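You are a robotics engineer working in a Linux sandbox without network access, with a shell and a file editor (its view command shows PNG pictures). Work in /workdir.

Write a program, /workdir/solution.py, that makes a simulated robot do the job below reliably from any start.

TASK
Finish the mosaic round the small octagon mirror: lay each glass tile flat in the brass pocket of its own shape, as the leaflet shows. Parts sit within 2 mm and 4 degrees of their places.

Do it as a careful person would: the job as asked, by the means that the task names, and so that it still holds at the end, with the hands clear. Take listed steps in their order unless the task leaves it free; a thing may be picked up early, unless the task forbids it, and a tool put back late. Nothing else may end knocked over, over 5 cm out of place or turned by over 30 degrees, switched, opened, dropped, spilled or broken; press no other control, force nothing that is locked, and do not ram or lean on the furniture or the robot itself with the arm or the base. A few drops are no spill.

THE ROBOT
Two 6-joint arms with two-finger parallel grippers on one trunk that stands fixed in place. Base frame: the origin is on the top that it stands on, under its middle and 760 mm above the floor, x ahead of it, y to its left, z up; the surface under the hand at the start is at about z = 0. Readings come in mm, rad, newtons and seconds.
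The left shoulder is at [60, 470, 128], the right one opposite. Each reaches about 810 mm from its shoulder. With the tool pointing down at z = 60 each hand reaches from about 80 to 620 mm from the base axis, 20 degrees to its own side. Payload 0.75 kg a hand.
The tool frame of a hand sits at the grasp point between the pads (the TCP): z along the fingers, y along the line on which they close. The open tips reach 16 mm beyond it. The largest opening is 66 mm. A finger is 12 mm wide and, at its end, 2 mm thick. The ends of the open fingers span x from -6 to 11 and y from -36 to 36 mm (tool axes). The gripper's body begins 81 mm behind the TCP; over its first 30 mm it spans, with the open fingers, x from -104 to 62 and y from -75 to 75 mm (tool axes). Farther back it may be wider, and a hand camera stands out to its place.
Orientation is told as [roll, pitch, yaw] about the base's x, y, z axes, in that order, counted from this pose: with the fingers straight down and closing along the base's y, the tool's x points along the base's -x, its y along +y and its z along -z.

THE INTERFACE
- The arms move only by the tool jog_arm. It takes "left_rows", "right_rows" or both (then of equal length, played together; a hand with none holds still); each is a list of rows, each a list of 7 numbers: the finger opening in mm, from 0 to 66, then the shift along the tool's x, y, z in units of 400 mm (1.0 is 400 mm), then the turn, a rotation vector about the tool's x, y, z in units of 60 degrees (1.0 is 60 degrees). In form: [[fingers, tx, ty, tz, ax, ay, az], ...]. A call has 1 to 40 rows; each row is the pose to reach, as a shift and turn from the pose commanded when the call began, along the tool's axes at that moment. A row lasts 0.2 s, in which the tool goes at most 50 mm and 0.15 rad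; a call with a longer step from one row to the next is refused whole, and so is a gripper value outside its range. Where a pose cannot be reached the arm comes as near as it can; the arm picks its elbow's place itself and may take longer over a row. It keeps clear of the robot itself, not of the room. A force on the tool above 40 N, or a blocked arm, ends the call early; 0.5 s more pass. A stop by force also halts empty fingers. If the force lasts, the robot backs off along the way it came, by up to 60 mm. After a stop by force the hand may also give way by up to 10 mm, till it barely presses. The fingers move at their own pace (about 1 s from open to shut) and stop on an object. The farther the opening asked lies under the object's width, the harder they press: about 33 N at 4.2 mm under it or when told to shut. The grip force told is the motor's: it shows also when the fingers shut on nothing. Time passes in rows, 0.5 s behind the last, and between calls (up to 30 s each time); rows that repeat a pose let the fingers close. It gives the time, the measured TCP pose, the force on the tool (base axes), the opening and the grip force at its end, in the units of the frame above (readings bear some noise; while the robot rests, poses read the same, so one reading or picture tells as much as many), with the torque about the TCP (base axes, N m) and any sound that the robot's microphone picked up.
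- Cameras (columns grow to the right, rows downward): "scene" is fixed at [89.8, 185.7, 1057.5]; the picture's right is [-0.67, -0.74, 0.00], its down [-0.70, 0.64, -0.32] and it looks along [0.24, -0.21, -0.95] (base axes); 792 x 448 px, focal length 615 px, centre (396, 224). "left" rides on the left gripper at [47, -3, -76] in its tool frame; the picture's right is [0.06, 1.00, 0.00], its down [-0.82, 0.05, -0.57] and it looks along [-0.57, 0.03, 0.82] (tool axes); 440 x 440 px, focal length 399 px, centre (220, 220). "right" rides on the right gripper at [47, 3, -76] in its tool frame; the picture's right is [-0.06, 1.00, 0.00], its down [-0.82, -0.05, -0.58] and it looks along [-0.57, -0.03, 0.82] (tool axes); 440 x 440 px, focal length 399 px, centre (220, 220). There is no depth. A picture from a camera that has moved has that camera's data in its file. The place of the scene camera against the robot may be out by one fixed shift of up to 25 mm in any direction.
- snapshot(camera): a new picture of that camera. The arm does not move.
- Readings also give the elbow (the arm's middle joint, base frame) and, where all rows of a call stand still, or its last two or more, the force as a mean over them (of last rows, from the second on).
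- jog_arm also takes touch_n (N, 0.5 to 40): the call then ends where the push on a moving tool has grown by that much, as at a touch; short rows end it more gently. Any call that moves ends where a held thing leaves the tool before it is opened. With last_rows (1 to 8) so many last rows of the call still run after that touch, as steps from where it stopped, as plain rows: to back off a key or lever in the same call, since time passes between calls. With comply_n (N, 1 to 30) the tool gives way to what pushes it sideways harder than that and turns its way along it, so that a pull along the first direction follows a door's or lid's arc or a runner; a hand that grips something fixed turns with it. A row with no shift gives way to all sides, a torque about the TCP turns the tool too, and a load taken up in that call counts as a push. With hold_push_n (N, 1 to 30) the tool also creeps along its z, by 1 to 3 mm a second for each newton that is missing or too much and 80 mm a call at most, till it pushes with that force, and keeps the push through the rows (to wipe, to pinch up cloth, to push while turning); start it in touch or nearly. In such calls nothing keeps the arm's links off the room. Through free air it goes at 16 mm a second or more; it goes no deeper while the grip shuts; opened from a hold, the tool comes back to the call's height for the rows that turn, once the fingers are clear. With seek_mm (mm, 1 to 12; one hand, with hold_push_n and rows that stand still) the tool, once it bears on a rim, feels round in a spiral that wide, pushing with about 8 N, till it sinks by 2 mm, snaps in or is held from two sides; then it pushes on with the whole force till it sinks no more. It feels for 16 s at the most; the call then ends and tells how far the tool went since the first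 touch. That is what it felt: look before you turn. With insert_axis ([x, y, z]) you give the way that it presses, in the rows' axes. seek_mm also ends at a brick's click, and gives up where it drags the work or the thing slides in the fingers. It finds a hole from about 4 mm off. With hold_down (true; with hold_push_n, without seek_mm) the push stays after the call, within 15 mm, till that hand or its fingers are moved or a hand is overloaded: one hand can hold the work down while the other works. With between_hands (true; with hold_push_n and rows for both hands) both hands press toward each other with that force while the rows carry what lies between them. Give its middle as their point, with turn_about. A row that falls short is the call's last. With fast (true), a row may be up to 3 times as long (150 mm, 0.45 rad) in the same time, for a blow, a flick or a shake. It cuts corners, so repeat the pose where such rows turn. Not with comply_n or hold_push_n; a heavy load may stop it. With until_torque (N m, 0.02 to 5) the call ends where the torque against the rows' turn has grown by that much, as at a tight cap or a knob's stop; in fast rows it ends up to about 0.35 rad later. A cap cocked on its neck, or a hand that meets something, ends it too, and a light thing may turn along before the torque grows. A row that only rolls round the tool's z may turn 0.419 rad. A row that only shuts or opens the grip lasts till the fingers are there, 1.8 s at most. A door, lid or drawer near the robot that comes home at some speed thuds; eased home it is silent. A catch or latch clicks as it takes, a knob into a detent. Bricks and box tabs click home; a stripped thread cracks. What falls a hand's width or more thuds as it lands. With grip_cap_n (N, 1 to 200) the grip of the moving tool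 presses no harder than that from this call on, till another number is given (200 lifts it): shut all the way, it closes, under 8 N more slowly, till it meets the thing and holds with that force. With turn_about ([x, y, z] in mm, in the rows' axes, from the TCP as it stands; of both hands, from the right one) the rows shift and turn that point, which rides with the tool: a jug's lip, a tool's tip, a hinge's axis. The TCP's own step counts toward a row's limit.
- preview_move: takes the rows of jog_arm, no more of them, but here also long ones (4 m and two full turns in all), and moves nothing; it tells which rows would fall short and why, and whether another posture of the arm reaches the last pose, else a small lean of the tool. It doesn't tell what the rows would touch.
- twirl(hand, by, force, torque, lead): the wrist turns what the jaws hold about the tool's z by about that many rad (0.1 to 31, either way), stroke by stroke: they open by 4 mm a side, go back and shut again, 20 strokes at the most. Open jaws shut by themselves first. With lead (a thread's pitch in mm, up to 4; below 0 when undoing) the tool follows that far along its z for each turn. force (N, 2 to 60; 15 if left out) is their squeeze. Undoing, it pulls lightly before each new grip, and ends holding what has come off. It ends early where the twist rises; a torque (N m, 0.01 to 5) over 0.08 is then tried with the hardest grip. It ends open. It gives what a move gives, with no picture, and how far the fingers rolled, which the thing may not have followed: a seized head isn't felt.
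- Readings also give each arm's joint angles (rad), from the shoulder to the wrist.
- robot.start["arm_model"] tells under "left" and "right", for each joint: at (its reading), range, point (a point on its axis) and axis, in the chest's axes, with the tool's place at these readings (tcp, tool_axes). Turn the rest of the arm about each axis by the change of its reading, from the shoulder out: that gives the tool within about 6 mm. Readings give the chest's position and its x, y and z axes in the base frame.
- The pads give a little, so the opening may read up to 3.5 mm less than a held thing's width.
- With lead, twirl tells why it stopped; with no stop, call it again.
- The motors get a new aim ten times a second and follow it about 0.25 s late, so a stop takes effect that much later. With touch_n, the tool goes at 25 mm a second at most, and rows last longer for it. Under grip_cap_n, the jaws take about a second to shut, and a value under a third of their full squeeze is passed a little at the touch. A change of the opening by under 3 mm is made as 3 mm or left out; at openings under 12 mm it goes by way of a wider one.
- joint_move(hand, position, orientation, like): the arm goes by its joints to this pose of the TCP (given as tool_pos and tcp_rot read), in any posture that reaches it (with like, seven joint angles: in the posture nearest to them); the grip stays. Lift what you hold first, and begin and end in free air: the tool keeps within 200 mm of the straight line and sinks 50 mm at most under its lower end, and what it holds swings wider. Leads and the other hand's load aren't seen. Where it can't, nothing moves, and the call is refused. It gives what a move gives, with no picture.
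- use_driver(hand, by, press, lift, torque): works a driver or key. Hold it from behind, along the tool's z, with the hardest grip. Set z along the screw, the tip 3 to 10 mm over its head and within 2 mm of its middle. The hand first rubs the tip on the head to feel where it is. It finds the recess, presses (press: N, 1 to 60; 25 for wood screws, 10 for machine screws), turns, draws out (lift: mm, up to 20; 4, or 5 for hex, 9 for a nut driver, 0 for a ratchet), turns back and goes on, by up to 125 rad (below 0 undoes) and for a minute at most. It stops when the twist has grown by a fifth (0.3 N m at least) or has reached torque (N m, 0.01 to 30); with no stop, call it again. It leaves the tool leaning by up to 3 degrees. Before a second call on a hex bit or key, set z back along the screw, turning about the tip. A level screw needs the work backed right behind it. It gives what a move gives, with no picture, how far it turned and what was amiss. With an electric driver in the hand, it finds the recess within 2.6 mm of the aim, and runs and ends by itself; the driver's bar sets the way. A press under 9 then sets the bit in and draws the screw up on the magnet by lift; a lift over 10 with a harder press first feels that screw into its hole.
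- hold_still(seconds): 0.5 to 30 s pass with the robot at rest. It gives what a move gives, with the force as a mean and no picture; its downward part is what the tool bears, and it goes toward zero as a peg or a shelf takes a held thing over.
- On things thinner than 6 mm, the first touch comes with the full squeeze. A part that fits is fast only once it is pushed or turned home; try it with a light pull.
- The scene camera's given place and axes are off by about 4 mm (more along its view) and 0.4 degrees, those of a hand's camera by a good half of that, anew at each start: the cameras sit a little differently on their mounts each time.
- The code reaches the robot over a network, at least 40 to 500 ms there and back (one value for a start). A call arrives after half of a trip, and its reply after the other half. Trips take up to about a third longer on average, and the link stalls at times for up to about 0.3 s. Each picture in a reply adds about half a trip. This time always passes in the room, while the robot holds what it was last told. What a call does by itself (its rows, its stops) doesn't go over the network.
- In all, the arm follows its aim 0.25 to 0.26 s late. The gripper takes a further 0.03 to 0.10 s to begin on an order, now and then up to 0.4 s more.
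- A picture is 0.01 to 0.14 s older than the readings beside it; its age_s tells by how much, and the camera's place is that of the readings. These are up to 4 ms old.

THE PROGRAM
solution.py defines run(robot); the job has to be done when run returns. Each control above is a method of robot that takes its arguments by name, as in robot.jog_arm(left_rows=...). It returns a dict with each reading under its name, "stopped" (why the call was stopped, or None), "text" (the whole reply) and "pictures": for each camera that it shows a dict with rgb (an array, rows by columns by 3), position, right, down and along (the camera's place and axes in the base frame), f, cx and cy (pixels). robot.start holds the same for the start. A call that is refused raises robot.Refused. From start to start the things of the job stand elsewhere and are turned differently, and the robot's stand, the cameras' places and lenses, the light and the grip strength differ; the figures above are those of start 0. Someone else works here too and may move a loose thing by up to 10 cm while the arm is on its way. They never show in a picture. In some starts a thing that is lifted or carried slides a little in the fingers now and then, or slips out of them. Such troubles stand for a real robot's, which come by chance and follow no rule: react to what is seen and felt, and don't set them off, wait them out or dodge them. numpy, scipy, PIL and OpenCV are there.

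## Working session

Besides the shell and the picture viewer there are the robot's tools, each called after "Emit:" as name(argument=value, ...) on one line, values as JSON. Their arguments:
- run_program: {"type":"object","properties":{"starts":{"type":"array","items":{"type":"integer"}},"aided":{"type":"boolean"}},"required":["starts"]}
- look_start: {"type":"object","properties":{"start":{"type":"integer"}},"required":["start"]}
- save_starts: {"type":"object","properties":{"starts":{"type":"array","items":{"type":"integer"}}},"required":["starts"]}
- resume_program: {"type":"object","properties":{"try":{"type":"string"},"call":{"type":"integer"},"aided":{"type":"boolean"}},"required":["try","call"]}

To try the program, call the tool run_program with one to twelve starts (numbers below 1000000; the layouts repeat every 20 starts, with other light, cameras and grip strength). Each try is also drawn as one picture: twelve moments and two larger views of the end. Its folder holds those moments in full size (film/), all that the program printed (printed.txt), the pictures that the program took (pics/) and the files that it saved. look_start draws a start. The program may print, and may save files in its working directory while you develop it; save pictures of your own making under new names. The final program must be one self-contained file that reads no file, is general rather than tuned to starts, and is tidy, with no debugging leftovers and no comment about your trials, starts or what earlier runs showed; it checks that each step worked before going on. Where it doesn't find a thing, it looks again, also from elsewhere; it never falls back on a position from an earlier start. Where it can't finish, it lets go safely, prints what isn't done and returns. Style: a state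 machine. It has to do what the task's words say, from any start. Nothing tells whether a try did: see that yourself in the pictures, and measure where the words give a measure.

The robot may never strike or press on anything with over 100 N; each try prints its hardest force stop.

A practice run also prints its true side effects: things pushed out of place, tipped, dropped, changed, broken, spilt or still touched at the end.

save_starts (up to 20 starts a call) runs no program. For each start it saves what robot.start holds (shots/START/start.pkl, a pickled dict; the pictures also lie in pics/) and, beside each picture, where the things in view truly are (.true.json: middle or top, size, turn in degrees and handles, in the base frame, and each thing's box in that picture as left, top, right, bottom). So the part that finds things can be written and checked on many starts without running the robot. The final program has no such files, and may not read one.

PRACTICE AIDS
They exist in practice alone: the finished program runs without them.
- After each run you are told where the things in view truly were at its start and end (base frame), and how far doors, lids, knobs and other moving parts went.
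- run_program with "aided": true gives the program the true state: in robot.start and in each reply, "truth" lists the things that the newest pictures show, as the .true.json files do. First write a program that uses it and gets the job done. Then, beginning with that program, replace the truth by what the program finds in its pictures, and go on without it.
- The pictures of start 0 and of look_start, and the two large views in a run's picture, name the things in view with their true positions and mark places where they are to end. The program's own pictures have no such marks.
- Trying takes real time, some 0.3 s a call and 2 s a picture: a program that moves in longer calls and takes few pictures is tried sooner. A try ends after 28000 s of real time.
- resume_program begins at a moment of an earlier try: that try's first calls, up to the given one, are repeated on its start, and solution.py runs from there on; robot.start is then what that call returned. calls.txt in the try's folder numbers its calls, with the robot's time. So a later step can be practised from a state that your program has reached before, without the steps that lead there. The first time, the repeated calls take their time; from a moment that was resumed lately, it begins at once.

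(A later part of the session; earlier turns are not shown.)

Emit:
run_program(starts=[78,79,81,83,86,73,90,80,82,84,85,87], aided=false)

```text
start 78: the program ran to its end; ended at 754 s after 431 calls; force stops 0; side effects: none; picture: runs/018_start78/film.png
truly, at the start (base frame, mm): small octagon mirror middle [338.0, 0.0, 18.0], turned -90.0 degrees; blue glass tile middle [440.0, -196.0, 16.0], turned -50.0 degrees; yellow glass tile middle [317.0, 366.0, 16.0], turned 157.0 degrees; teal glass tile middle [310.0, -323.0, 16.0], turned -110.0 degrees; purple glass tile middle [402.0, 386.0, 16.0], turned -17.0 degrees; white glass tile middle [273.0, -228.0, 16.0], turned -7.0 degrees; green glass tile middle [427.0, 294.0, 16.0], turned 88.0 degrees; blue glass tile middle [318.0, 215.0, 16.0], turned -92.0 degrees; yellow glass tile middle [440.0, -374.0, 16.0], turned 27.0 degrees; purple glass tile middle [435.0, 214.0, 16.0], turned 110.0 degrees; teal glass tile middle [484.0, -102.0, 16.0], turned -150.0 degrees; green glass tile middle [104.0, 130.0, 7.0], turned 164.0 degrees; mosaic work board middle [350.0, 0.0, 5.0], turned -90.0 degrees; leaflet middle [630.0, 0.0, 133.0], turned -90.0 degrees
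truly, at the end (base frame, mm): small octagon mirror middle [337.0, -1.0, 18.0], turned -90.0 degrees; blue glass tile middle [353.0, -76.0, 30.0], turned -90.0 degrees; yellow glass tile middle [392.0, -62.0, 30.0], turned -90.0 degrees; teal glass tile middle [407.0, -14.0, 30.0], turned -90.0 degrees; purple glass tile middle [402.0, 36.0, 30.0], turned -90.0 degrees; white glass tile middle [377.0, 71.0, 30.0], turned -90.0 degrees; green glass tile middle [326.0, 79.0, 30.0], turned -90.0 degrees; blue glass tile middle [277.0, 68.0, 30.0], turned -89.0 degrees; yellow glass tile middle [254.0, 30.0, 30.0], turned -89.0 degrees; purple glass tile middle [249.0, -5.0, 30.0], turned -90.0 degrees; teal glass tile middle [260.0, -45.0, 30.0], turned -90.0 degrees; green glass tile middle [292.0, -76.0, 30.0], turned -90.0 degrees; laptop middle [422.0, -704.0, 8.0], turned -78.0 degrees; laptop lid middle [568.0, -673.0, 120.0], turned to 110.1 degrees (shut 0.0, open 125.0); mosaic work board middle [350.0, 0.0, 5.0], turned -90.0 degrees; rust skirt middle [434.0, 770.0, 9.0], its own corners (two of the hem, then the upper outer ends) [[221.0, 1014.0, 5.0], [221.0, 527.0, 1.0], [659.0, 595.0, 5.0], [660.0, 944.0, 6.0]], the middle of its top edge [659.0, 780.0, 3.0], 100% lying open
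truly, parts that move: laptop lid turns from 0 (shut) to 125 (open) degrees: 110.1 at the start, 110.1 to 110.1 on the way, 110.1 at the end
All tiles lie in their pockets.

start 79: the program ran to its end; ended at 790 s after 450 calls; force stops 0; side effects: none; picture: runs/018_start79/film.png
truly, at the start (base frame, mm): small octagon mirror middle [338.0, 0.0, 18.0], turned -90.0 degrees; blue glass tile middle [436.0, -220.0, 16.0], turned -151.0 degrees; yellow glass tile middle [337.0, 402.0, 16.0], turned 169.0 degrees; teal glass tile middle [312.0, -404.0, 16.0], turned 20.0 degrees; purple glass tile middle [479.0, 373.0, 16.0], turned -84.0 degrees; white glass tile middle [254.0, -242.0, 16.0], turned -160.0 degrees; green glass tile middle [369.0, 310.0, 16.0], turned 14.0 degrees; blue glass tile middle [346.0, 230.0, 16.0], turned -122.0 degrees; yellow glass tile middle [526.0, -264.0, 14.0], turned 135.0 degrees; purple glass tile middle [466.0, 171.0, 16.0], turned -157.0 degrees; teal glass tile middle [484.0, -102.0, 16.0], turned -150.0 degrees; green glass tile middle [178.0, 237.0, 15.0], turned 168.0 degrees; mosaic work board middle [350.0, 0.0, 5.0], turned -90.0 degrees; leaflet middle [630.0, 0.0, 133.0], turned -90.0 degrees
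truly, at the end (base frame, mm): small octagon mirror middle [338.0, 0.0, 18.0], turned -90.0 degrees; blue glass tile middle [354.0, -75.0, 30.0], turned -90.0 degrees; yellow glass tile middle [393.0, -60.0, 30.0], turned -89.0 degrees; teal glass tile middle [407.0, -14.0, 30.0], turned -90.0 degrees; purple glass tile middle [403.0, 36.0, 30.0], turned -90.0 degrees; white glass tile middle [378.0, 72.0, 30.0], turned -90.0 degrees; green glass tile middle [327.0, 79.0, 30.0], turned -90.0 degrees; blue glass tile middle [278.0, 70.0, 30.0], turned -90.0 degrees; yellow glass tile middle [255.0, 31.0, 30.0], turned -90.0 degrees; purple glass tile middle [250.0, -5.0, 30.0], turned -90.0 degrees; teal glass tile middle [261.0, -44.0, 30.0], turned -90.0 degrees; green glass tile middle [293.0, -75.0, 30.0], turned -91.0 degrees; laptop middle [422.0, -704.0, 8.0], turned -78.0 degrees; laptop lid middle [568.0, -673.0, 120.0], turned to 110.1 degrees (shut 0.0, open 125.0); mosaic work board middle [350.0, 0.0, 5.0], turned -90.0 degrees; rust skirt middle [434.0, 770.0, 9.0], its own corners (two of the hem, then the upper outer ends) [[221.0, 1014.0, 5.0], [221.0, 527.0, 1.0], [659.0, 595.0, 5.0], [660.0, 944.0, 6.0]], the middle of its top edge [659.0, 780.0, 3.0], 100% lying open
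truly, parts that move: laptop lid turns from 0 (shut) to 125 (open) degrees: 110.1 at the start, 110.1 to 110.1 on the way, 110.1 at the end
All tiles lie in their pockets.

start 81: the program ran to its end; ended at 848 s after 433 calls; force stops 0; side effects: none; picture: runs/018_start81/film.png
truly, at the start (base frame, mm): small octagon mirror middle [338.0, 0.0, 18.0], turned -90.0 degrees; blue glass tile middle [420.0, -223.0, 16.0], turned 23.0 degrees; yellow glass tile middle [367.0, 294.0, 16.0], turned 75.0 degrees; teal glass tile middle [331.0, -378.0, 16.0], turned 162.0 degrees; purple glass tile middle [487.0, 207.0, 16.0], turned -175.0 degrees; green glass tile middle [481.0, 393.0, 16.0], turned -13.0 degrees; blue glass tile middle [317.0, 201.0, 16.0], turned 120.0 degrees; yellow glass tile middle [525.0, -266.0, 14.0], turned -165.0 degrees; purple glass tile middle [422.0, 188.0, 16.0], turned 3.0 degrees; teal glass tile middle [484.0, -102.0, 16.0], turned -150.0 degrees; green glass tile middle [169.0, 198.0, 13.0], turned -161.0 degrees; mosaic work board middle [350.0, 0.0, 5.0], turned -90.0 degrees; leaflet middle [630.0, 0.0, 133.0], turned -90.0 degrees
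truly, at the end (base frame, mm): small octagon mirror middle [338.0, 1.0, 18.0], turned -90.0 degrees; blue glass tile middle [352.0, -74.0, 30.0], turned -90.0 degrees; yellow glass tile middle [392.0, -61.0, 30.0], turned -90.0 degrees; teal glass tile middle [407.0, -14.0, 30.0], turned -90.0 degrees; purple glass tile middle [402.0, 37.0, 30.0], turned -90.0 degrees; white glass tile middle [378.0, 72.0, 30.0], turned -90.0 degrees; green glass tile middle [327.0, 81.0, 30.0], turned -90.0 degrees; blue glass tile middle [278.0, 70.0, 30.0], turned -90.0 degrees; yellow glass tile middle [255.0, 33.0, 30.0], turned -90.0 degrees; purple glass tile middle [249.0, -3.0, 30.0], turned -90.0 degrees; teal glass tile middle [260.0, -43.0, 30.0], turned -90.0 degrees; green glass tile middle [291.0, -74.0, 30.0], turned -90.0 degrees; laptop middle [422.0, -704.0, 8.0], turned -78.0 degrees; laptop lid middle [568.0, -673.0, 120.0], turned to 110.1 degrees (shut 0.0, open 125.0); mosaic work board middle [350.0, 0.0, 5.0], turned -90.0 degrees; rust skirt middle [434.0, 770.0, 9.0], its own corners (two of the hem, then the upper outer ends) [[221.0, 1014.0, 5.0], [221.0, 527.0, 1.0], [659.0, 595.0, 5.0], [660.0, 944.0, 6.0]], the middle of its top edge [659.0, 780.0, 3.0], 100% lying open
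truly, parts that move: laptop lid turns from 0 (shut) to 125 (open) degrees: 110.1 at the start, 110.1 to 110.1 on the way, 110.1 at the end; iron heat dial turns from 0 (shut) to 270 (open) degrees: 0 at the start, 0 to 0 on the way, 0 at the end
All tiles lie in their pockets.

start 83: the program ran to its end; ended at 836 s after 488 calls; force stops 0; side effects: none; picture: runs/018_start83/film.png
truly, at the start (base frame, mm): small octagon mirror middle [338.0, 0.0, 18.0], turned -90.0 degrees; blue glass tile middle [451.0, -215.0, 16.0], turned 89.0 degrees; yellow glass tile middle [477.0, 399.0, 16.0], turned 12.0 degrees; teal glass tile middle [219.0, -335.0, 16.0], turned -157.0 degrees; purple glass tile middle [434.0, 193.0, 16.0], turned 13.0 degrees; white glass tile middle [155.0, -128.0, 11.0], turned 17.0 degrees; green glass tile middle [382.0, 385.0, 16.0], turned 137.0 degrees; blue glass tile middle [309.0, 290.0, 16.0], turned -89.0 degrees; yellow glass tile middle [432.0, -294.0, 16.0], turned 174.0 degrees; purple glass tile middle [486.0, 301.0, 16.0], turned -16.0 degrees; teal glass tile middle [484.0, -102.0, 16.0], turned -150.0 degrees; green glass tile middle [215.0, 339.0, 16.0], turned -141.0 degrees; mosaic work board middle [350.0, 0.0, 5.0], turned -90.0 degrees; leaflet middle [630.0, 0.0, 133.0], turned -90.0 degrees
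truly, at the end (base frame, mm): small octagon mirror middle [338.0, 0.0, 18.0], turned -90.0 degrees; blue glass tile middle [352.0, -75.0, 30.0], turned -90.0 degrees; yellow glass tile middle [393.0, -61.0, 30.0], turned -90.0 degrees; teal glass tile middle [406.0, -14.0, 30.0], turned -90.0 degrees; purple glass tile middle [402.0, 36.0, 30.0], turned -90.0 degrees; white glass tile middle [377.0, 72.0, 30.0], turned -90.0 degrees; green glass tile middle [326.0, 80.0, 30.0], turned -90.0 degrees; blue glass tile middle [278.0, 69.0, 30.0], turned -90.0 degrees; yellow glass tile middle [254.0, 31.0, 30.0], turned -90.0 degrees; purple glass tile middle [249.0, -4.0, 30.0], turned -90.0 degrees; teal glass tile middle [260.0, -44.0, 30.0], turned -90.0 degrees; green glass tile middle [292.0, -74.0, 30.0], turned -90.0 degrees; laptop middle [422.0, -704.0, 8.0], turned -78.0 degrees; laptop lid middle [568.0, -673.0, 120.0], turned to 110.1 degrees (shut 0.0, open 125.0); mosaic work board middle [350.0, 0.0, 5.0], turned -90.0 degrees; rust skirt middle [434.0, 770.0, 9.0], its own corners (two of the hem, then the upper outer ends) [[221.0, 1014.0, 5.0], [221.0, 527.0, 1.0], [659.0, 595.0, 5.0], [660.0, 944.0, 6.0]], the middle of its top edge [659.0, 780.0, 3.0], 100% lying open
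truly, parts that move: laptop lid turns from 0 (shut) to 125 (open) degrees: 110.1 at the start, 110.1 to 110.1 on the way, 110.1 at the end
Stopped in ALIGN: stopped in row 9 (right hand): the held thing left the tool; the commanded pose is now the measured one
Stopped in ALIGN: stopped in row 9 (right hand): the held thing left the tool; the commanded pose is now the measured one
All tiles lie in their pockets.

start 86: the program ran to its end; ended at 717 s after 404 calls; force stops 0; side effects: none; picture: runs/018_start86/film.png
truly, at the start (base frame, mm): small octagon mirror middle [327.0, 65.0, 18.0], turned -90.0 degrees; blue glass tile middle [335.0, -118.0, 16.0], turned -53.0 degrees; yellow glass tile middle [476.0, 232.0, 16.0], turned -99.0 degrees; teal glass tile middle [259.0, -303.0, 16.0], turned -159.0 degrees; purple glass tile middle [409.0, 460.0, 16.0], turned -143.0 degrees; white glass tile middle [230.0, -145.0, 16.0], turned -130.0 degrees; green glass tile middle [496.0, 441.0, 16.0], turned 77.0 degrees; blue glass tile middle [344.0, 334.0, 16.0], turned -154.0 degrees; yellow glass tile middle [457.0, -302.0, 16.0], turned -47.0 degrees; purple glass tile middle [464.0, 340.0, 16.0], turned -110.0 degrees; teal glass tile middle [473.0, -38.0, 16.0], turned -150.0 degrees; green glass tile middle [169.0, 260.0, 15.0], turned -147.0 degrees; mosaic work board middle [339.0, 65.0, 5.0], turned -90.0 degrees; leaflet middle [630.0, 50.0, 133.0], turned -90.0 degrees
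truly, at the end (base frame, mm): small octagon mirror middle [327.0, 63.0, 18.0], turned -91.0 degrees; blue glass tile middle [341.0, -13.0, 30.0], turned -91.0 degrees; yellow glass tile middle [380.0, 2.0, 30.0], turned -90.0 degrees; teal glass tile middle [396.0, 48.0, 30.0], turned -91.0 degrees; purple glass tile middle [392.0, 98.0, 30.0], turned -90.0 degrees; white glass tile middle [368.0, 134.0, 30.0], turned -91.0 degrees; green glass tile middle [316.0, 143.0, 30.0], turned -90.0 degrees; blue glass tile middle [268.0, 133.0, 30.0], turned -91.0 degrees; yellow glass tile middle [245.0, 96.0, 30.0], turned -92.0 degrees; purple glass tile middle [238.0, 60.0, 30.0], turned -91.0 degrees; teal glass tile middle [249.0, 21.0, 30.0], turned -91.0 degrees; green glass tile middle [280.0, -11.0, 30.0], turned -91.0 degrees; laptop middle [422.0, -654.0, 8.0], turned -78.0 degrees; mosaic work board middle [339.0, 65.0, 5.0], turned -90.0 degrees; laptop lid middle [568.0, -623.0, 120.0], turned to 110.1 degrees (shut 0.0, open 125.0); dragon t-shirt middle [104.0, -704.0, 41.0], its own corners (two of the hem, then the upper outer ends) [[-31.0, -660.0, 2.0], [105.0, -686.0, 1.0], [19.0, -780.0, 3.0], [35.0, -626.0, 1.0]], the middle of its top edge [244.0, -713.0, 9.0], 13% lying open
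truly, parts that move: laptop lid turns from 0 (shut) to 125 (open) degrees: 110.1 at the start, 110.1 to 110.1 on the way, 110.1 at the end; lint roller's sticky roll turns from 0 (shut) to 360 (open) degrees: 0 at the start, 0 to 0 on the way, 0 at the end
All tiles lie in their pockets.

start 73: the program ran to its end; ended at 773 s after 437 calls; force stops 0; side effects: none; picture: runs/018_start73/film.png
truly, at the start (base frame, mm): small octagon mirror middle [338.0, 0.0, 18.0], turned -90.0 degrees; blue glass tile middle [341.0, -168.0, 16.0], turned -50.0 degrees; yellow glass tile middle [504.0, 388.0, 16.0], turned 51.0 degrees; teal glass tile middle [252.0, -389.0, 16.0], turned 66.0 degrees; purple glass tile middle [413.0, 226.0, 16.0], turned -82.0 degrees; white glass tile middle [144.0, -141.0, 7.0], turned 88.0 degrees; green glass tile middle [346.0, 411.0, 16.0], turned 176.0 degrees; blue glass tile middle [317.0, 201.0, 16.0], turned 120.0 degrees; yellow glass tile middle [461.0, -318.0, 16.0], turned 103.0 degrees; purple glass tile middle [495.0, 130.0, 16.0], turned 168.0 degrees; teal glass tile middle [484.0, -102.0, 16.0], turned -150.0 degrees; green glass tile middle [159.0, -14.0, 11.0], turned -13.0 degrees; mosaic work board middle [350.0, 0.0, 5.0], turned -90.0 degrees; leaflet middle [630.0, 0.0, 133.0], turned -90.0 degrees
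truly, at the end (base frame, mm): small octagon mirror middle [337.0, -1.0, 18.0], turned -90.0 degrees; blue glass tile middle [352.0, -76.0, 30.0], turned -90.0 degrees; yellow glass tile middle [392.0, -63.0, 30.0], turned -90.0 degrees; teal glass tile middle [407.0, -15.0, 30.0], turned -90.0 degrees; purple glass tile middle [402.0, 35.0, 30.0], turned -90.0 degrees; white glass tile middle [377.0, 71.0, 30.0], turned -90.0 degrees; green glass tile middle [325.0, 79.0, 30.0], turned -90.0 degrees; blue glass tile middle [278.0, 69.0, 30.0], turned -90.0 degrees; yellow glass tile middle [254.0, 30.0, 30.0], turned -91.0 degrees; purple glass tile middle [249.0, -5.0, 30.0], turned -90.0 degrees; teal glass tile middle [259.0, -45.0, 30.0], turned -90.0 degrees; green glass tile middle [292.0, -76.0, 30.0], turned -90.0 degrees; laptop middle [422.0, -704.0, 8.0], turned -78.0 degrees; laptop lid middle [568.0, -673.0, 120.0], turned to 110.1 degrees (shut 0.0, open 125.0); mosaic work board middle [350.0, 0.0, 5.0], turned -90.0 degrees; rust skirt middle [434.0, 770.0, 9.0], its own corners (two of the hem, then the upper outer ends) [[221.0, 1014.0, 5.0], [221.0, 527.0, 1.0], [659.0, 595.0, 5.0], [660.0, 944.0, 6.0]], the middle of its top edge [659.0, 780.0, 3.0], 100% lying open
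truly, parts that move: laptop lid turns from 0 (shut) to 125 (open) degrees: 110.1 at the start, 110.1 to 110.1 on the way, 110.1 at the end; lint roller's sticky roll turns from 0 (shut) to 360 (open) degrees: 0 at the start, 0 to 0 on the way, 0 at the end
All tiles lie in their pockets.

start 90: the program ran to its end; ended at 924 s after 479 calls; force stops 0; side effects: none; picture: runs/018_start90/film.png
truly, at the start (base frame, mm): small octagon mirror middle [323.0, 47.0, 18.0], turned -91.0 degrees; blue glass tile middle [470.0, -156.0, 16.0], turned -99.0 degrees; yellow glass tile middle [369.0, 348.0, 16.0], turned 148.0 degrees; teal glass tile middle [274.0, -341.0, 16.0], turned 80.0 degrees; purple glass tile middle [373.0, 440.0, 16.0], turned -84.0 degrees; white glass tile middle [242.0, -164.0, 16.0], turned 23.0 degrees; green glass tile middle [495.0, 424.0, 16.0], turned 18.0 degrees; blue glass tile middle [342.0, 256.0, 16.0], turned -102.0 degrees; yellow glass tile middle [468.0, -231.0, 16.0], turned 128.0 degrees; purple glass tile middle [436.0, 227.0, 16.0], turned -33.0 degrees; teal glass tile middle [467.0, -58.0, 16.0], turned -151.0 degrees; green glass tile middle [176.0, 262.0, 16.0], turned 95.0 degrees; mosaic work board middle [335.0, 47.0, 5.0], turned -91.0 degrees; leaflet middle [630.0, 50.0, 133.0], turned -90.0 degrees
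truly, at the end (base frame, mm): small octagon mirror middle [323.0, 47.0, 18.0], turned -92.0 degrees; blue glass tile middle [337.0, -29.0, 30.0], turned -91.0 degrees; yellow glass tile middle [376.0, -15.0, 30.0], turned -92.0 degrees; teal glass tile middle [392.0, 31.0, 30.0], turned -92.0 degrees; purple glass tile middle [389.0, 81.0, 30.0], turned -92.0 degrees; white glass tile middle [365.0, 117.0, 30.0], turned -92.0 degrees; green glass tile middle [314.0, 128.0, 30.0], turned -92.0 degrees; blue glass tile middle [265.0, 119.0, 30.0], turned -92.0 degrees; yellow glass tile middle [241.0, 81.0, 30.0], turned -92.0 degrees; purple glass tile middle [235.0, 46.0, 30.0], turned -92.0 degrees; teal glass tile middle [244.0, 6.0, 30.0], turned -92.0 degrees; green glass tile middle [275.0, -26.0, 30.0], turned -92.0 degrees; laptop middle [422.0, -654.0, 8.0], turned -78.0 degrees; laptop lid middle [568.0, -623.0, 120.0], turned to 110.1 degrees (shut 0.0, open 125.0); mosaic work board middle [335.0, 47.0, 5.0], turned -91.0 degrees; dragon t-shirt middle [104.0, -704.0, 41.0], its own corners (two of the hem, then the upper outer ends) [[-31.0, -660.0, 2.0], [105.0, -686.0, 1.0], [19.0, -780.0, 3.0], [35.0, -626.0, 1.0]], the middle of its top edge [244.0, -713.0, 9.0], 13% lying open
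truly, parts that move: laptop lid turns from 0 (shut) to 125 (open) degrees: 110.1 at the start, 110.1 to 110.1 on the way, 110.1 at the end; lint roller's sticky roll turns from 0 (shut) to 360 (open) degrees: 0 at the start, 0 to 0 on the way, 0 at the end
Stopped in RELAY: stopped in row 1 (right hand): the held thing left the tool; the commanded pose is now the measured one
Stopped in LIFT: stopped in row 6 (right hand): the held thing left the tool; the commanded pose is now the measured one
All tiles lie in their pockets.

start 80: the program ran to its end; ended at 936 s after 523 calls; force stops 0; side effects: none; picture: runs/018_start80/film.png
truly, at the start (base frame, mm): small octagon mirror middle [338.0, 0.0, 18.0], turned -90.0 degrees; blue glass tile middle [378.0, -189.0, 16.0], turned 16.0 degrees; yellow glass tile middle [434.0, 392.0, 16.0], turned -145.0 degrees; teal glass tile middle [278.0, -269.0, 16.0], turned -20.0 degrees; purple glass tile middle [441.0, 199.0, 16.0], turned -152.0 degrees; white glass tile middle [233.0, -172.0, 16.0], turned -145.0 degrees; green glass tile middle [486.0, 300.0, 16.0], turned 157.0 degrees; blue glass tile middle [339.0, 204.0, 16.0], turned 155.0 degrees; yellow glass tile middle [432.0, -359.0, 16.0], turned -56.0 degrees; purple glass tile middle [486.0, 100.0, 16.0], turned -15.0 degrees; teal glass tile middle [484.0, -102.0, 16.0], turned -150.0 degrees; green glass tile middle [152.0, 14.0, 10.0], turned -132.0 degrees; mosaic work board middle [350.0, 0.0, 5.0], turned -90.0 degrees; leaflet middle [630.0, 0.0, 133.0], turned -90.0 degrees
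truly, at the end (base frame, mm): small octagon mirror middle [338.0, 0.0, 18.0], turned -90.0 degrees; blue glass tile middle [353.0, -75.0, 30.0], turned -91.0 degrees; yellow glass tile middle [393.0, -61.0, 30.0], turned -90.0 degrees; teal glass tile middle [407.0, -14.0, 30.0], turned -90.0 degrees; purple glass tile middle [402.0, 36.0, 30.0], turned -90.0 degrees; white glass tile middle [378.0, 72.0, 30.0], turned -91.0 degrees; green glass tile middle [327.0, 80.0, 30.0], turned -90.0 degrees; blue glass tile middle [279.0, 69.0, 30.0], turned -90.0 degrees; yellow glass tile middle [255.0, 32.0, 30.0], turned -90.0 degrees; purple glass tile middle [250.0, -4.0, 30.0], turned -90.0 degrees; teal glass tile middle [261.0, -43.0, 30.0], turned -90.0 degrees; green glass tile middle [293.0, -75.0, 30.0], turned -90.0 degrees; laptop middle [422.0, -704.0, 8.0], turned -78.0 degrees; laptop lid middle [568.0, -673.0, 120.0], turned to 110.1 degrees (shut 0.0, open 125.0); mosaic work board middle [350.0, 0.0, 5.0], turned -90.0 degrees; rust skirt middle [434.0, 770.0, 9.0], its own corners (two of the hem, then the upper outer ends) [[221.0, 1014.0, 5.0], [221.0, 527.0, 1.0], [659.0, 595.0, 5.0], [660.0, 944.0, 6.0]], the middle of its top edge [659.0, 780.0, 3.0], 100% lying open
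truly, parts that move: laptop lid turns from 0 (shut) to 125 (open) degrees: 110.1 at the start, 110.1 to 110.1 on the way, 110.1 at the end; lint roller's sticky roll turns from 0 (shut) to 360 (open) degrees: 0 at the start, 0 to 0 on the way, 0 at the end
Stopped in RELAY: stopped in row 5 (left hand): the held thing left the tool; the commanded pose is now the measured one
All tiles lie in their pockets.

start 82: the program ran to its end; ended at 964 s after 455 calls; force stops 0; side effects: none; picture: runs/018_start82/film.png
truly, at the start (base frame, mm): small octagon mirror middle [338.0, 0.0, 18.0], turned -90.0 degrees; blue glass tile middle [469.0, -228.0, 16.0], turned 140.0 degrees; yellow glass tile middle [428.0, 296.0, 16.0], turned -19.0 degrees; teal glass tile middle [318.0, -304.0, 16.0], turned 134.0 degrees; purple glass tile middle [392.0, 385.0, 16.0], turned -92.0 degrees; white glass tile middle [200.0, -194.0, 16.0], turned 39.0 degrees; green glass tile middle [305.0, 403.0, 16.0], turned -166.0 degrees; blue glass tile middle [406.0, 199.0, 16.0], turned 88.0 degrees; yellow glass tile middle [435.0, -341.0, 16.0], turned -161.0 degrees; purple glass tile middle [485.0, 393.0, 16.0], turned 163.0 degrees; teal glass tile middle [484.0, -102.0, 16.0], turned -150.0 degrees; green glass tile middle [148.0, 87.0, 7.0], turned -1.0 degrees; mosaic work board middle [350.0, 0.0, 5.0], turned -90.0 degrees; leaflet middle [630.0, 0.0, 133.0], turned -90.0 degrees
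truly, at the end (base frame, mm): small octagon mirror middle [338.0, 0.0, 18.0], turned -90.0 degrees; blue glass tile middle [352.0, -76.0, 30.0], turned -90.0 degrees; yellow glass tile middle [393.0, -61.0, 30.0], turned -91.0 degrees; white glass tile middle [377.0, 71.0, 30.0], turned -90.0 degrees; blue glass tile middle [278.0, 69.0, 30.0], turned -90.0 degrees; yellow glass tile middle [255.0, 32.0, 30.0], turned -90.0 degrees; teal glass tile middle [260.0, -44.0, 30.0], turned -90.0 degrees; green glass tile middle [292.0, -75.0, 30.0], turned -90.0 degrees; laptop middle [422.0, -704.0, 8.0], turned -78.0 degrees; laptop lid middle [568.0, -673.0, 120.0], turned to 110.1 degrees (shut 0.0, open 125.0); mosaic work board middle [350.0, 0.0, 5.0], turned -90.0 degrees; rust skirt middle [434.0, 770.0, 9.0], its own corners (two of the hem, then the upper outer ends) [[221.0, 1014.0, 5.0], [221.0, 527.0, 1.0], [659.0, 595.0, 5.0], [660.0, 944.0, 6.0]], the middle of its top edge [659.0, 780.0, 3.0], 100% lying open; ironing pad middle [435.0, 770.0, 4.0], turned -90.0 degrees; dragon t-shirt middle [104.0, -754.0, 41.0], its own corners (two of the hem, then the upper outer ends) [[-31.0, -710.0, 2.0], [105.0, -736.0, 1.0], [19.0, -830.0, 3.0], [35.0, -676.0, 1.0]], the middle of its top edge [244.0, -763.0, 9.0], 13% lying open
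truly, parts that move: laptop lid turns from 0 (shut) to 125 (open) degrees: 110.1 at the start, 110.1 to 110.1 on the way, 110.1 at the end; iron heat dial turns from 0 (shut) to 270 (open) degrees: 0 at the start, 0 to 0 on the way, 0 at the end; lint roller's sticky roll turns from 0 (shut) to 360 (open) degrees: 0 at the start, 0 to 0 on the way, 0 at the end
All tiles lie in their pockets.

start 84: the program ran to its end; ended at 871 s after 493 calls; force stops 0; side effects: none; picture: runs/018_start84/film.png
truly, at the start (base frame, mm): small octagon mirror middle [338.0, 0.0, 18.0], turned -90.0 degrees; blue glass tile middle [389.0, -176.0, 16.0], turned -102.0 degrees; yellow glass tile middle [319.0, 387.0, 16.0], turned -36.0 degrees; teal glass tile middle [267.0, -400.0, 16.0], turned 38.0 degrees; purple glass tile middle [449.0, 171.0, 16.0], turned 170.0 degrees; white glass tile middle [180.0, -221.0, 16.0], turned 165.0 degrees; green glass tile middle [475.0, 349.0, 16.0], turned -18.0 degrees; blue glass tile middle [317.0, 201.0, 16.0], turned 120.0 degrees; yellow glass tile middle [499.0, -346.0, 16.0], turned -174.0 degrees; purple glass tile middle [486.0, 100.0, 16.0], turned -15.0 degrees; teal glass tile middle [484.0, -102.0, 16.0], turned -150.0 degrees; green glass tile middle [192.0, 170.0, 16.0], turned 145.0 degrees; mosaic work board middle [350.0, 0.0, 5.0], turned -90.0 degrees; leaflet middle [630.0, 0.0, 133.0], turned -90.0 degrees
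truly, at the end (base frame, mm): small octagon mirror middle [338.0, 0.0, 18.0], turned -90.0 degrees; blue glass tile middle [352.0, -76.0, 30.0], turned -90.0 degrees; yellow glass tile middle [393.0, -61.0, 30.0], turned -90.0 degrees; teal glass tile middle [407.0, -14.0, 30.0], turned -90.0 degrees; purple glass tile middle [403.0, 36.0, 30.0], turned -90.0 degrees; white glass tile middle [378.0, 71.0, 30.0], turned -90.0 degrees; green glass tile middle [327.0, 80.0, 30.0], turned -90.0 degrees; blue glass tile middle [278.0, 70.0, 30.0], turned -90.0 degrees; yellow glass tile middle [255.0, 32.0, 30.0], turned -90.0 degrees; purple glass tile middle [250.0, -5.0, 30.0], turned -90.0 degrees; teal glass tile middle [261.0, -43.0, 30.0], turned -90.0 degrees; green glass tile middle [292.0, -74.0, 30.0], turned -90.0 degrees; laptop middle [422.0, -704.0, 8.0], turned -78.0 degrees; laptop lid middle [568.0, -673.0, 120.0], turned to 110.1 degrees (shut 0.0, open 125.0); mosaic work board middle [350.0, 0.0, 5.0], turned -90.0 degrees; rust skirt middle [434.0, 770.0, 9.0], its own corners (two of the hem, then the upper outer ends) [[221.0, 1014.0, 5.0], [221.0, 527.0, 1.0], [659.0, 595.0, 5.0], [660.0, 944.0, 6.0]], the middle of its top edge [659.0, 780.0, 3.0], 100% lying open
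truly, parts that move: laptop lid turns from 0 (shut) to 125 (open) degrees: 110.1 at the start, 110.1 to 110.1 on the way, 110.1 at the end; iron heat dial turns from 0 (shut) to 270 (open) degrees: 0 at the start, 0 to 0 on the way, 0 at the end
All tiles lie in their pockets.

start 85: the program ran to its end; ended at 785 s after 470 calls; force stops 0; side effects: none; picture: runs/018_start85/film.png
truly, at the start (base frame, mm): small octagon mirror middle [338.0, -100.0, 18.0], turned -90.0 degrees; blue glass tile middle [399.0, -270.0, 16.0], turned 91.0 degrees; yellow glass tile middle [342.0, 289.0, 16.0], turned 153.0 degrees; teal glass tile middle [253.0, -408.0, 16.0], turned 131.0 degrees; purple glass tile middle [430.0, 83.0, 16.0], turned -64.0 degrees; white glass tile middle [156.0, -162.0, 11.0], turned -165.0 degrees; green glass tile middle [470.0, 278.0, 16.0], turned -22.0 degrees; blue glass tile middle [317.0, 101.0, 16.0], turned 120.0 degrees; yellow glass tile middle [367.0, -401.0, 16.0], turned 130.0 degrees; purple glass tile middle [486.0, 0.0, 16.0], turned -15.0 degrees; teal glass tile middle [484.0, -202.0, 16.0], turned -150.0 degrees; green glass tile middle [137.0, 39.0, 7.0], turned 4.0 degrees; mosaic work board middle [350.0, -100.0, 5.0], turned -90.0 degrees; leaflet middle [630.0, -100.0, 133.0], turned -90.0 degrees
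truly, at the end (base frame, mm): small octagon mirror middle [337.0, -98.0, 18.0], turned -89.0 degrees; blue glass tile middle [353.0, -174.0, 30.0], turned -90.0 degrees; yellow glass tile middle [393.0, -159.0, 30.0], turned -89.0 degrees; teal glass tile middle [406.0, -112.0, 30.0], turned -90.0 degrees; purple glass tile middle [402.0, -62.0, 30.0], turned -90.0 degrees; white glass tile middle [376.0, -26.0, 30.0], turned -90.0 degrees; green glass tile middle [325.0, -18.0, 30.0], turned -90.0 degrees; blue glass tile middle [277.0, -30.0, 30.0], turned -89.0 degrees; yellow glass tile middle [254.0, -67.0, 30.0], turned -89.0 degrees; purple glass tile middle [249.0, -105.0, 30.0], turned -89.0 degrees; teal glass tile middle [260.0, -142.0, 30.0], turned -89.0 degrees; green glass tile middle [294.0, -174.0, 30.0], turned -89.0 degrees; mosaic work board middle [350.0, -100.0, 5.0], turned -90.0 degrees; rust skirt middle [434.0, 670.0, 9.0], its own corners (two of the hem, then the upper outer ends) [[221.0, 914.0, 5.0], [221.0, 427.0, 1.0], [659.0, 495.0, 5.0], [659.0, 844.0, 6.0]], the middle of its top edge [659.0, 680.0, 3.0], 100% lying open; ironing pad middle [435.0, 670.0, 4.0], turned -90.0 degrees; leaflet middle [630.0, -100.0, 133.0], turned -90.0 degrees
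truly, parts that move: iron heat dial turns from 0 (shut) to 270 (open) degrees: 0 at the start, 0 to 0 on the way, 0 at the end; laptop lid turns from 0 (shut) to 125 (open) degrees: 110.1 at the start, 110.1 to 110.1 on the way, 110.1 at the end; lint roller's sticky roll turns from 0 (shut) to 360 (open) degrees: 0 at the start, 0 to 0 on the way, 0 at the end
All tiles lie in their pockets.

start 87: the program ran to its end; ended at 1200 s after 557 calls; force stops 0; side effects: none; picture: runs/018_start87/film.png
truly, at the start (base frame, mm): small octagon mirror middle [338.0, 0.0, 18.0], turned -90.0 degrees; blue glass tile middle [432.0, -222.0, 16.0], turned 146.0 degrees; yellow glass tile middle [369.0, 373.0, 16.0], turned 147.0 degrees; teal glass tile middle [284.0, -360.0, 16.0], turned -163.0 degrees; purple glass tile middle [470.0, 400.0, 16.0], turned 109.0 degrees; white glass tile middle [198.0, -231.0, 16.0], turned 12.0 degrees; green glass tile middle [429.0, 300.0, 16.0], turned 32.0 degrees; blue glass tile middle [336.0, 233.0, 16.0], turned -20.0 degrees; yellow glass tile middle [496.0, -324.0, 16.0], turned 123.0 degrees; purple glass tile middle [475.0, 196.0, 16.0], turned 73.0 degrees; teal glass tile middle [341.0, -176.0, 16.0], turned -172.0 degrees; green glass tile middle [178.0, 164.0, 16.0], turned -60.0 degrees; mosaic work board middle [350.0, 0.0, 5.0], turned -90.0 degrees; leaflet middle [630.0, 0.0, 133.0], turned -90.0 degrees
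truly, at the end (base frame, mm): small octagon mirror middle [338.0, 0.0, 18.0], turned -90.0 degrees; blue glass tile middle [353.0, -75.0, 30.0], turned -91.0 degrees; yellow glass tile middle [393.0, -61.0, 30.0], turned -90.0 degrees; teal glass tile middle [407.0, -14.0, 30.0], turned -90.0 degrees; purple glass tile middle [403.0, 36.0, 30.0], turned -90.0 degrees; white glass tile middle [377.0, 72.0, 30.0], turned -90.0 degrees; green glass tile middle [327.0, 81.0, 30.0], turned -90.0 degrees; blue glass tile middle [278.0, 70.0, 30.0], turned -90.0 degrees; yellow glass tile middle [255.0, 32.0, 30.0], turned -90.0 degrees; purple glass tile middle [249.0, -3.0, 30.0], turned -90.0 degrees; teal glass tile middle [260.0, -43.0, 30.0], turned -90.0 degrees; green glass tile middle [293.0, -74.0, 30.0], turned -90.0 degrees; laptop middle [422.0, -704.0, 8.0], turned -78.0 degrees; laptop lid middle [568.0, -673.0, 120.0], turned to 110.1 degrees (shut 0.0, open 125.0); mosaic work board middle [350.0, 0.0, 5.0], turned -90.0 degrees; rust skirt middle [434.0, 770.0, 9.0], its own corners (two of the hem, then the upper outer ends) [[221.0, 1014.0, 5.0], [221.0, 527.0, 1.0], [659.0, 595.0, 5.0], [660.0, 944.0, 6.0]], the middle of its top edge [659.0, 780.0, 3.0], 100% lying open
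truly, parts that move: laptop lid turns from 0 (shut) to 125 (open) degrees: 110.1 at the start, 110.1 to 110.1 on the way, 110.1 at the end; iron heat dial turns from 0 (shut) to 270 (open) degrees: 0 at the start, 0 to 0 on the way, 0 at the end; lint roller's sticky roll turns from 0 (shut) to 360 (open) degrees: 0 at the start, 0 to 0 on the way, 0 at the end
Stopped in LIFT: stopped in row 6 (left hand): the held thing left the tool; the commanded pose is now the measured one
All tiles lie in their pockets.
```

View /workdir/runs/018_start82/film.png

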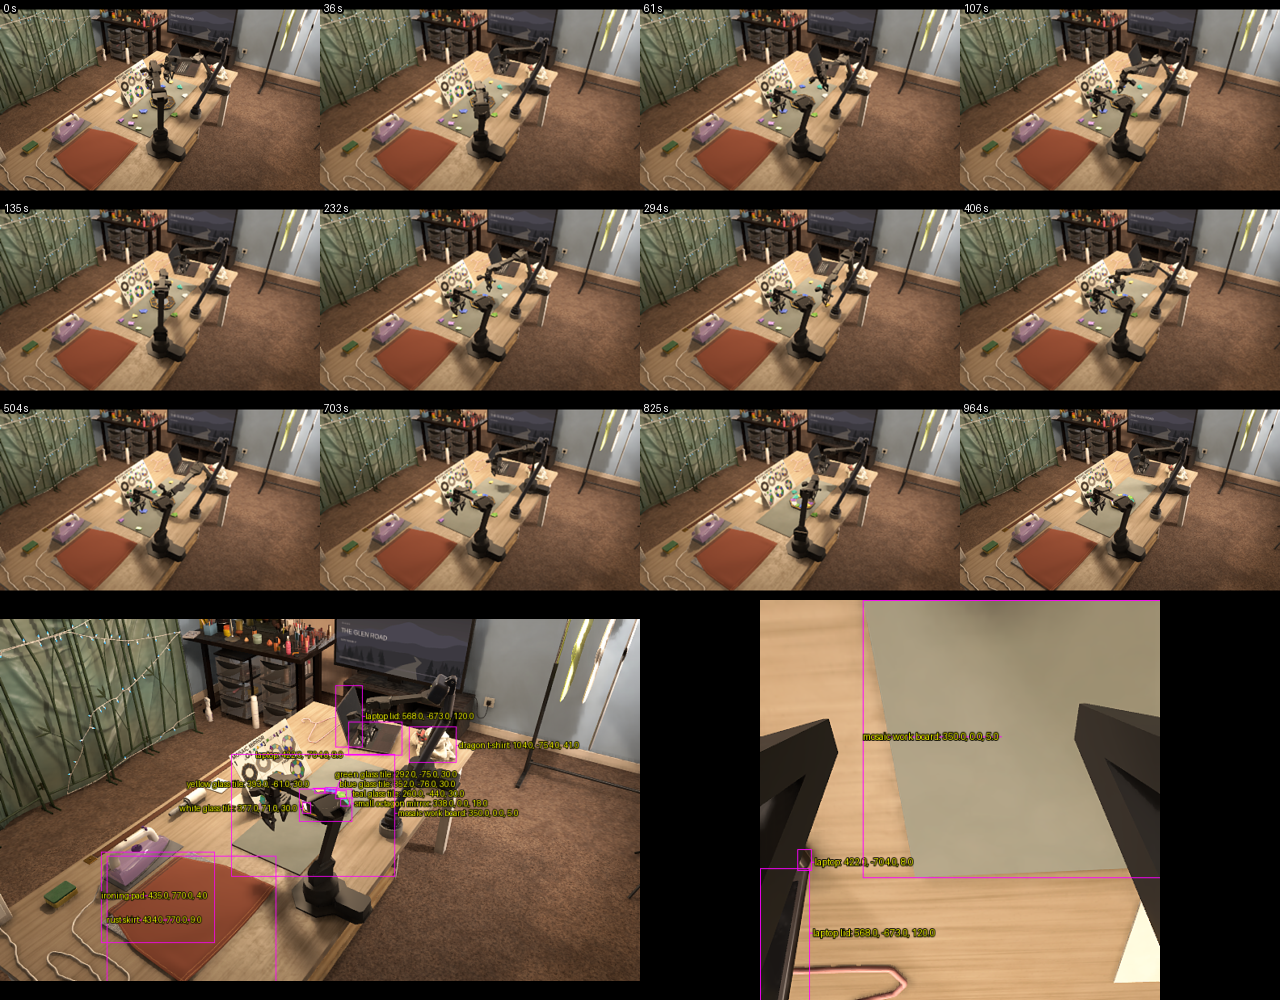

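```bash
cd /workdir/runs/018_start82 && ls && ls film && ls pics | tail -12 && tail -14 calls.txt | cut -c1-200 && cat printed.txt | head
```

```text
calls.txt
film
film.png
pics
printed.txt
solution.py
00_0s.png
01_36s.png
02_61s.png
03_107s.png
04_135s.png
05_232s.png
06_294s.png
07_406s.png
08_504s.png
09_703s.png
10_825s.png
11_964s.png
495_right.json
495_right.png
497_right.json
497_right.png
499_right.json
499_right.png
501_right.json
501_right.png
503_right.json
503_right.png
505_right.json
505_right.png
442 936.1 s snapshot
443 939.9 s jog_arm
444 940.3 s snapshot
445 944.1 s jog_arm
446 944.5 s snapshot
447 947.0 s jog_arm
448 947.4 s snapshot
449 950.0 s jog_arm
450 950.4 s snapshot
451 953.9 s jog_arm
452 954.3 s snapshot
453 957.3 s jog_arm
454 957.7 s snapshot
455 964.1 s jog_arm
All tiles lie in their pockets.
```

```bash
cd /workdir && python - <<'EOF'
import glob, cv2, numpy as np
ims=[cv2.resize(cv2.imread(f),None,fx=1.5,fy=1.5,interpolation=cv2.INTER_CUBIC) for f in sorted(glob.glob('runs/018_start82/pics/*.png'))[-4:]]
cv2.imwrite('v/end82.png',np.vstack([np.hstack(ims[:2]),np.hstack(ims[2:])]))
ims=[]
for s in [78,79,81,83,86,73,90,80,82,84,85,87]:
    f=sorted(glob.glob(f'runs/018_start{s}/pics/*.png'))[-1]
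    im=cv2.imread(f); im=cv2.resize(im,(400,400)); cv2.putText(im,str(s),(8,28),0,0.9,(0,0,255),2); ims.append(im)
cv2.imwrite('v/end018.png',np.vstack([np.hstack(ims[i:i+4]) for i in (0,4,8)]))
EOF
cmp solution.py runs/018_start82/solution.py && echo same; cat runs/018_start82/pics/505_right.json | head -c 700
```

```text
same
{"position": [412.9, -95.9, 287.3], "right": [-0.791, -0.61, -0.0478], "down": [-0.537, 0.6547, 0.532], "along": [-0.2933, 0.4464, -0.8454], "f": 399.4, "cx": 220.0, "cy": 220.0, "age_s": 0.025}
```

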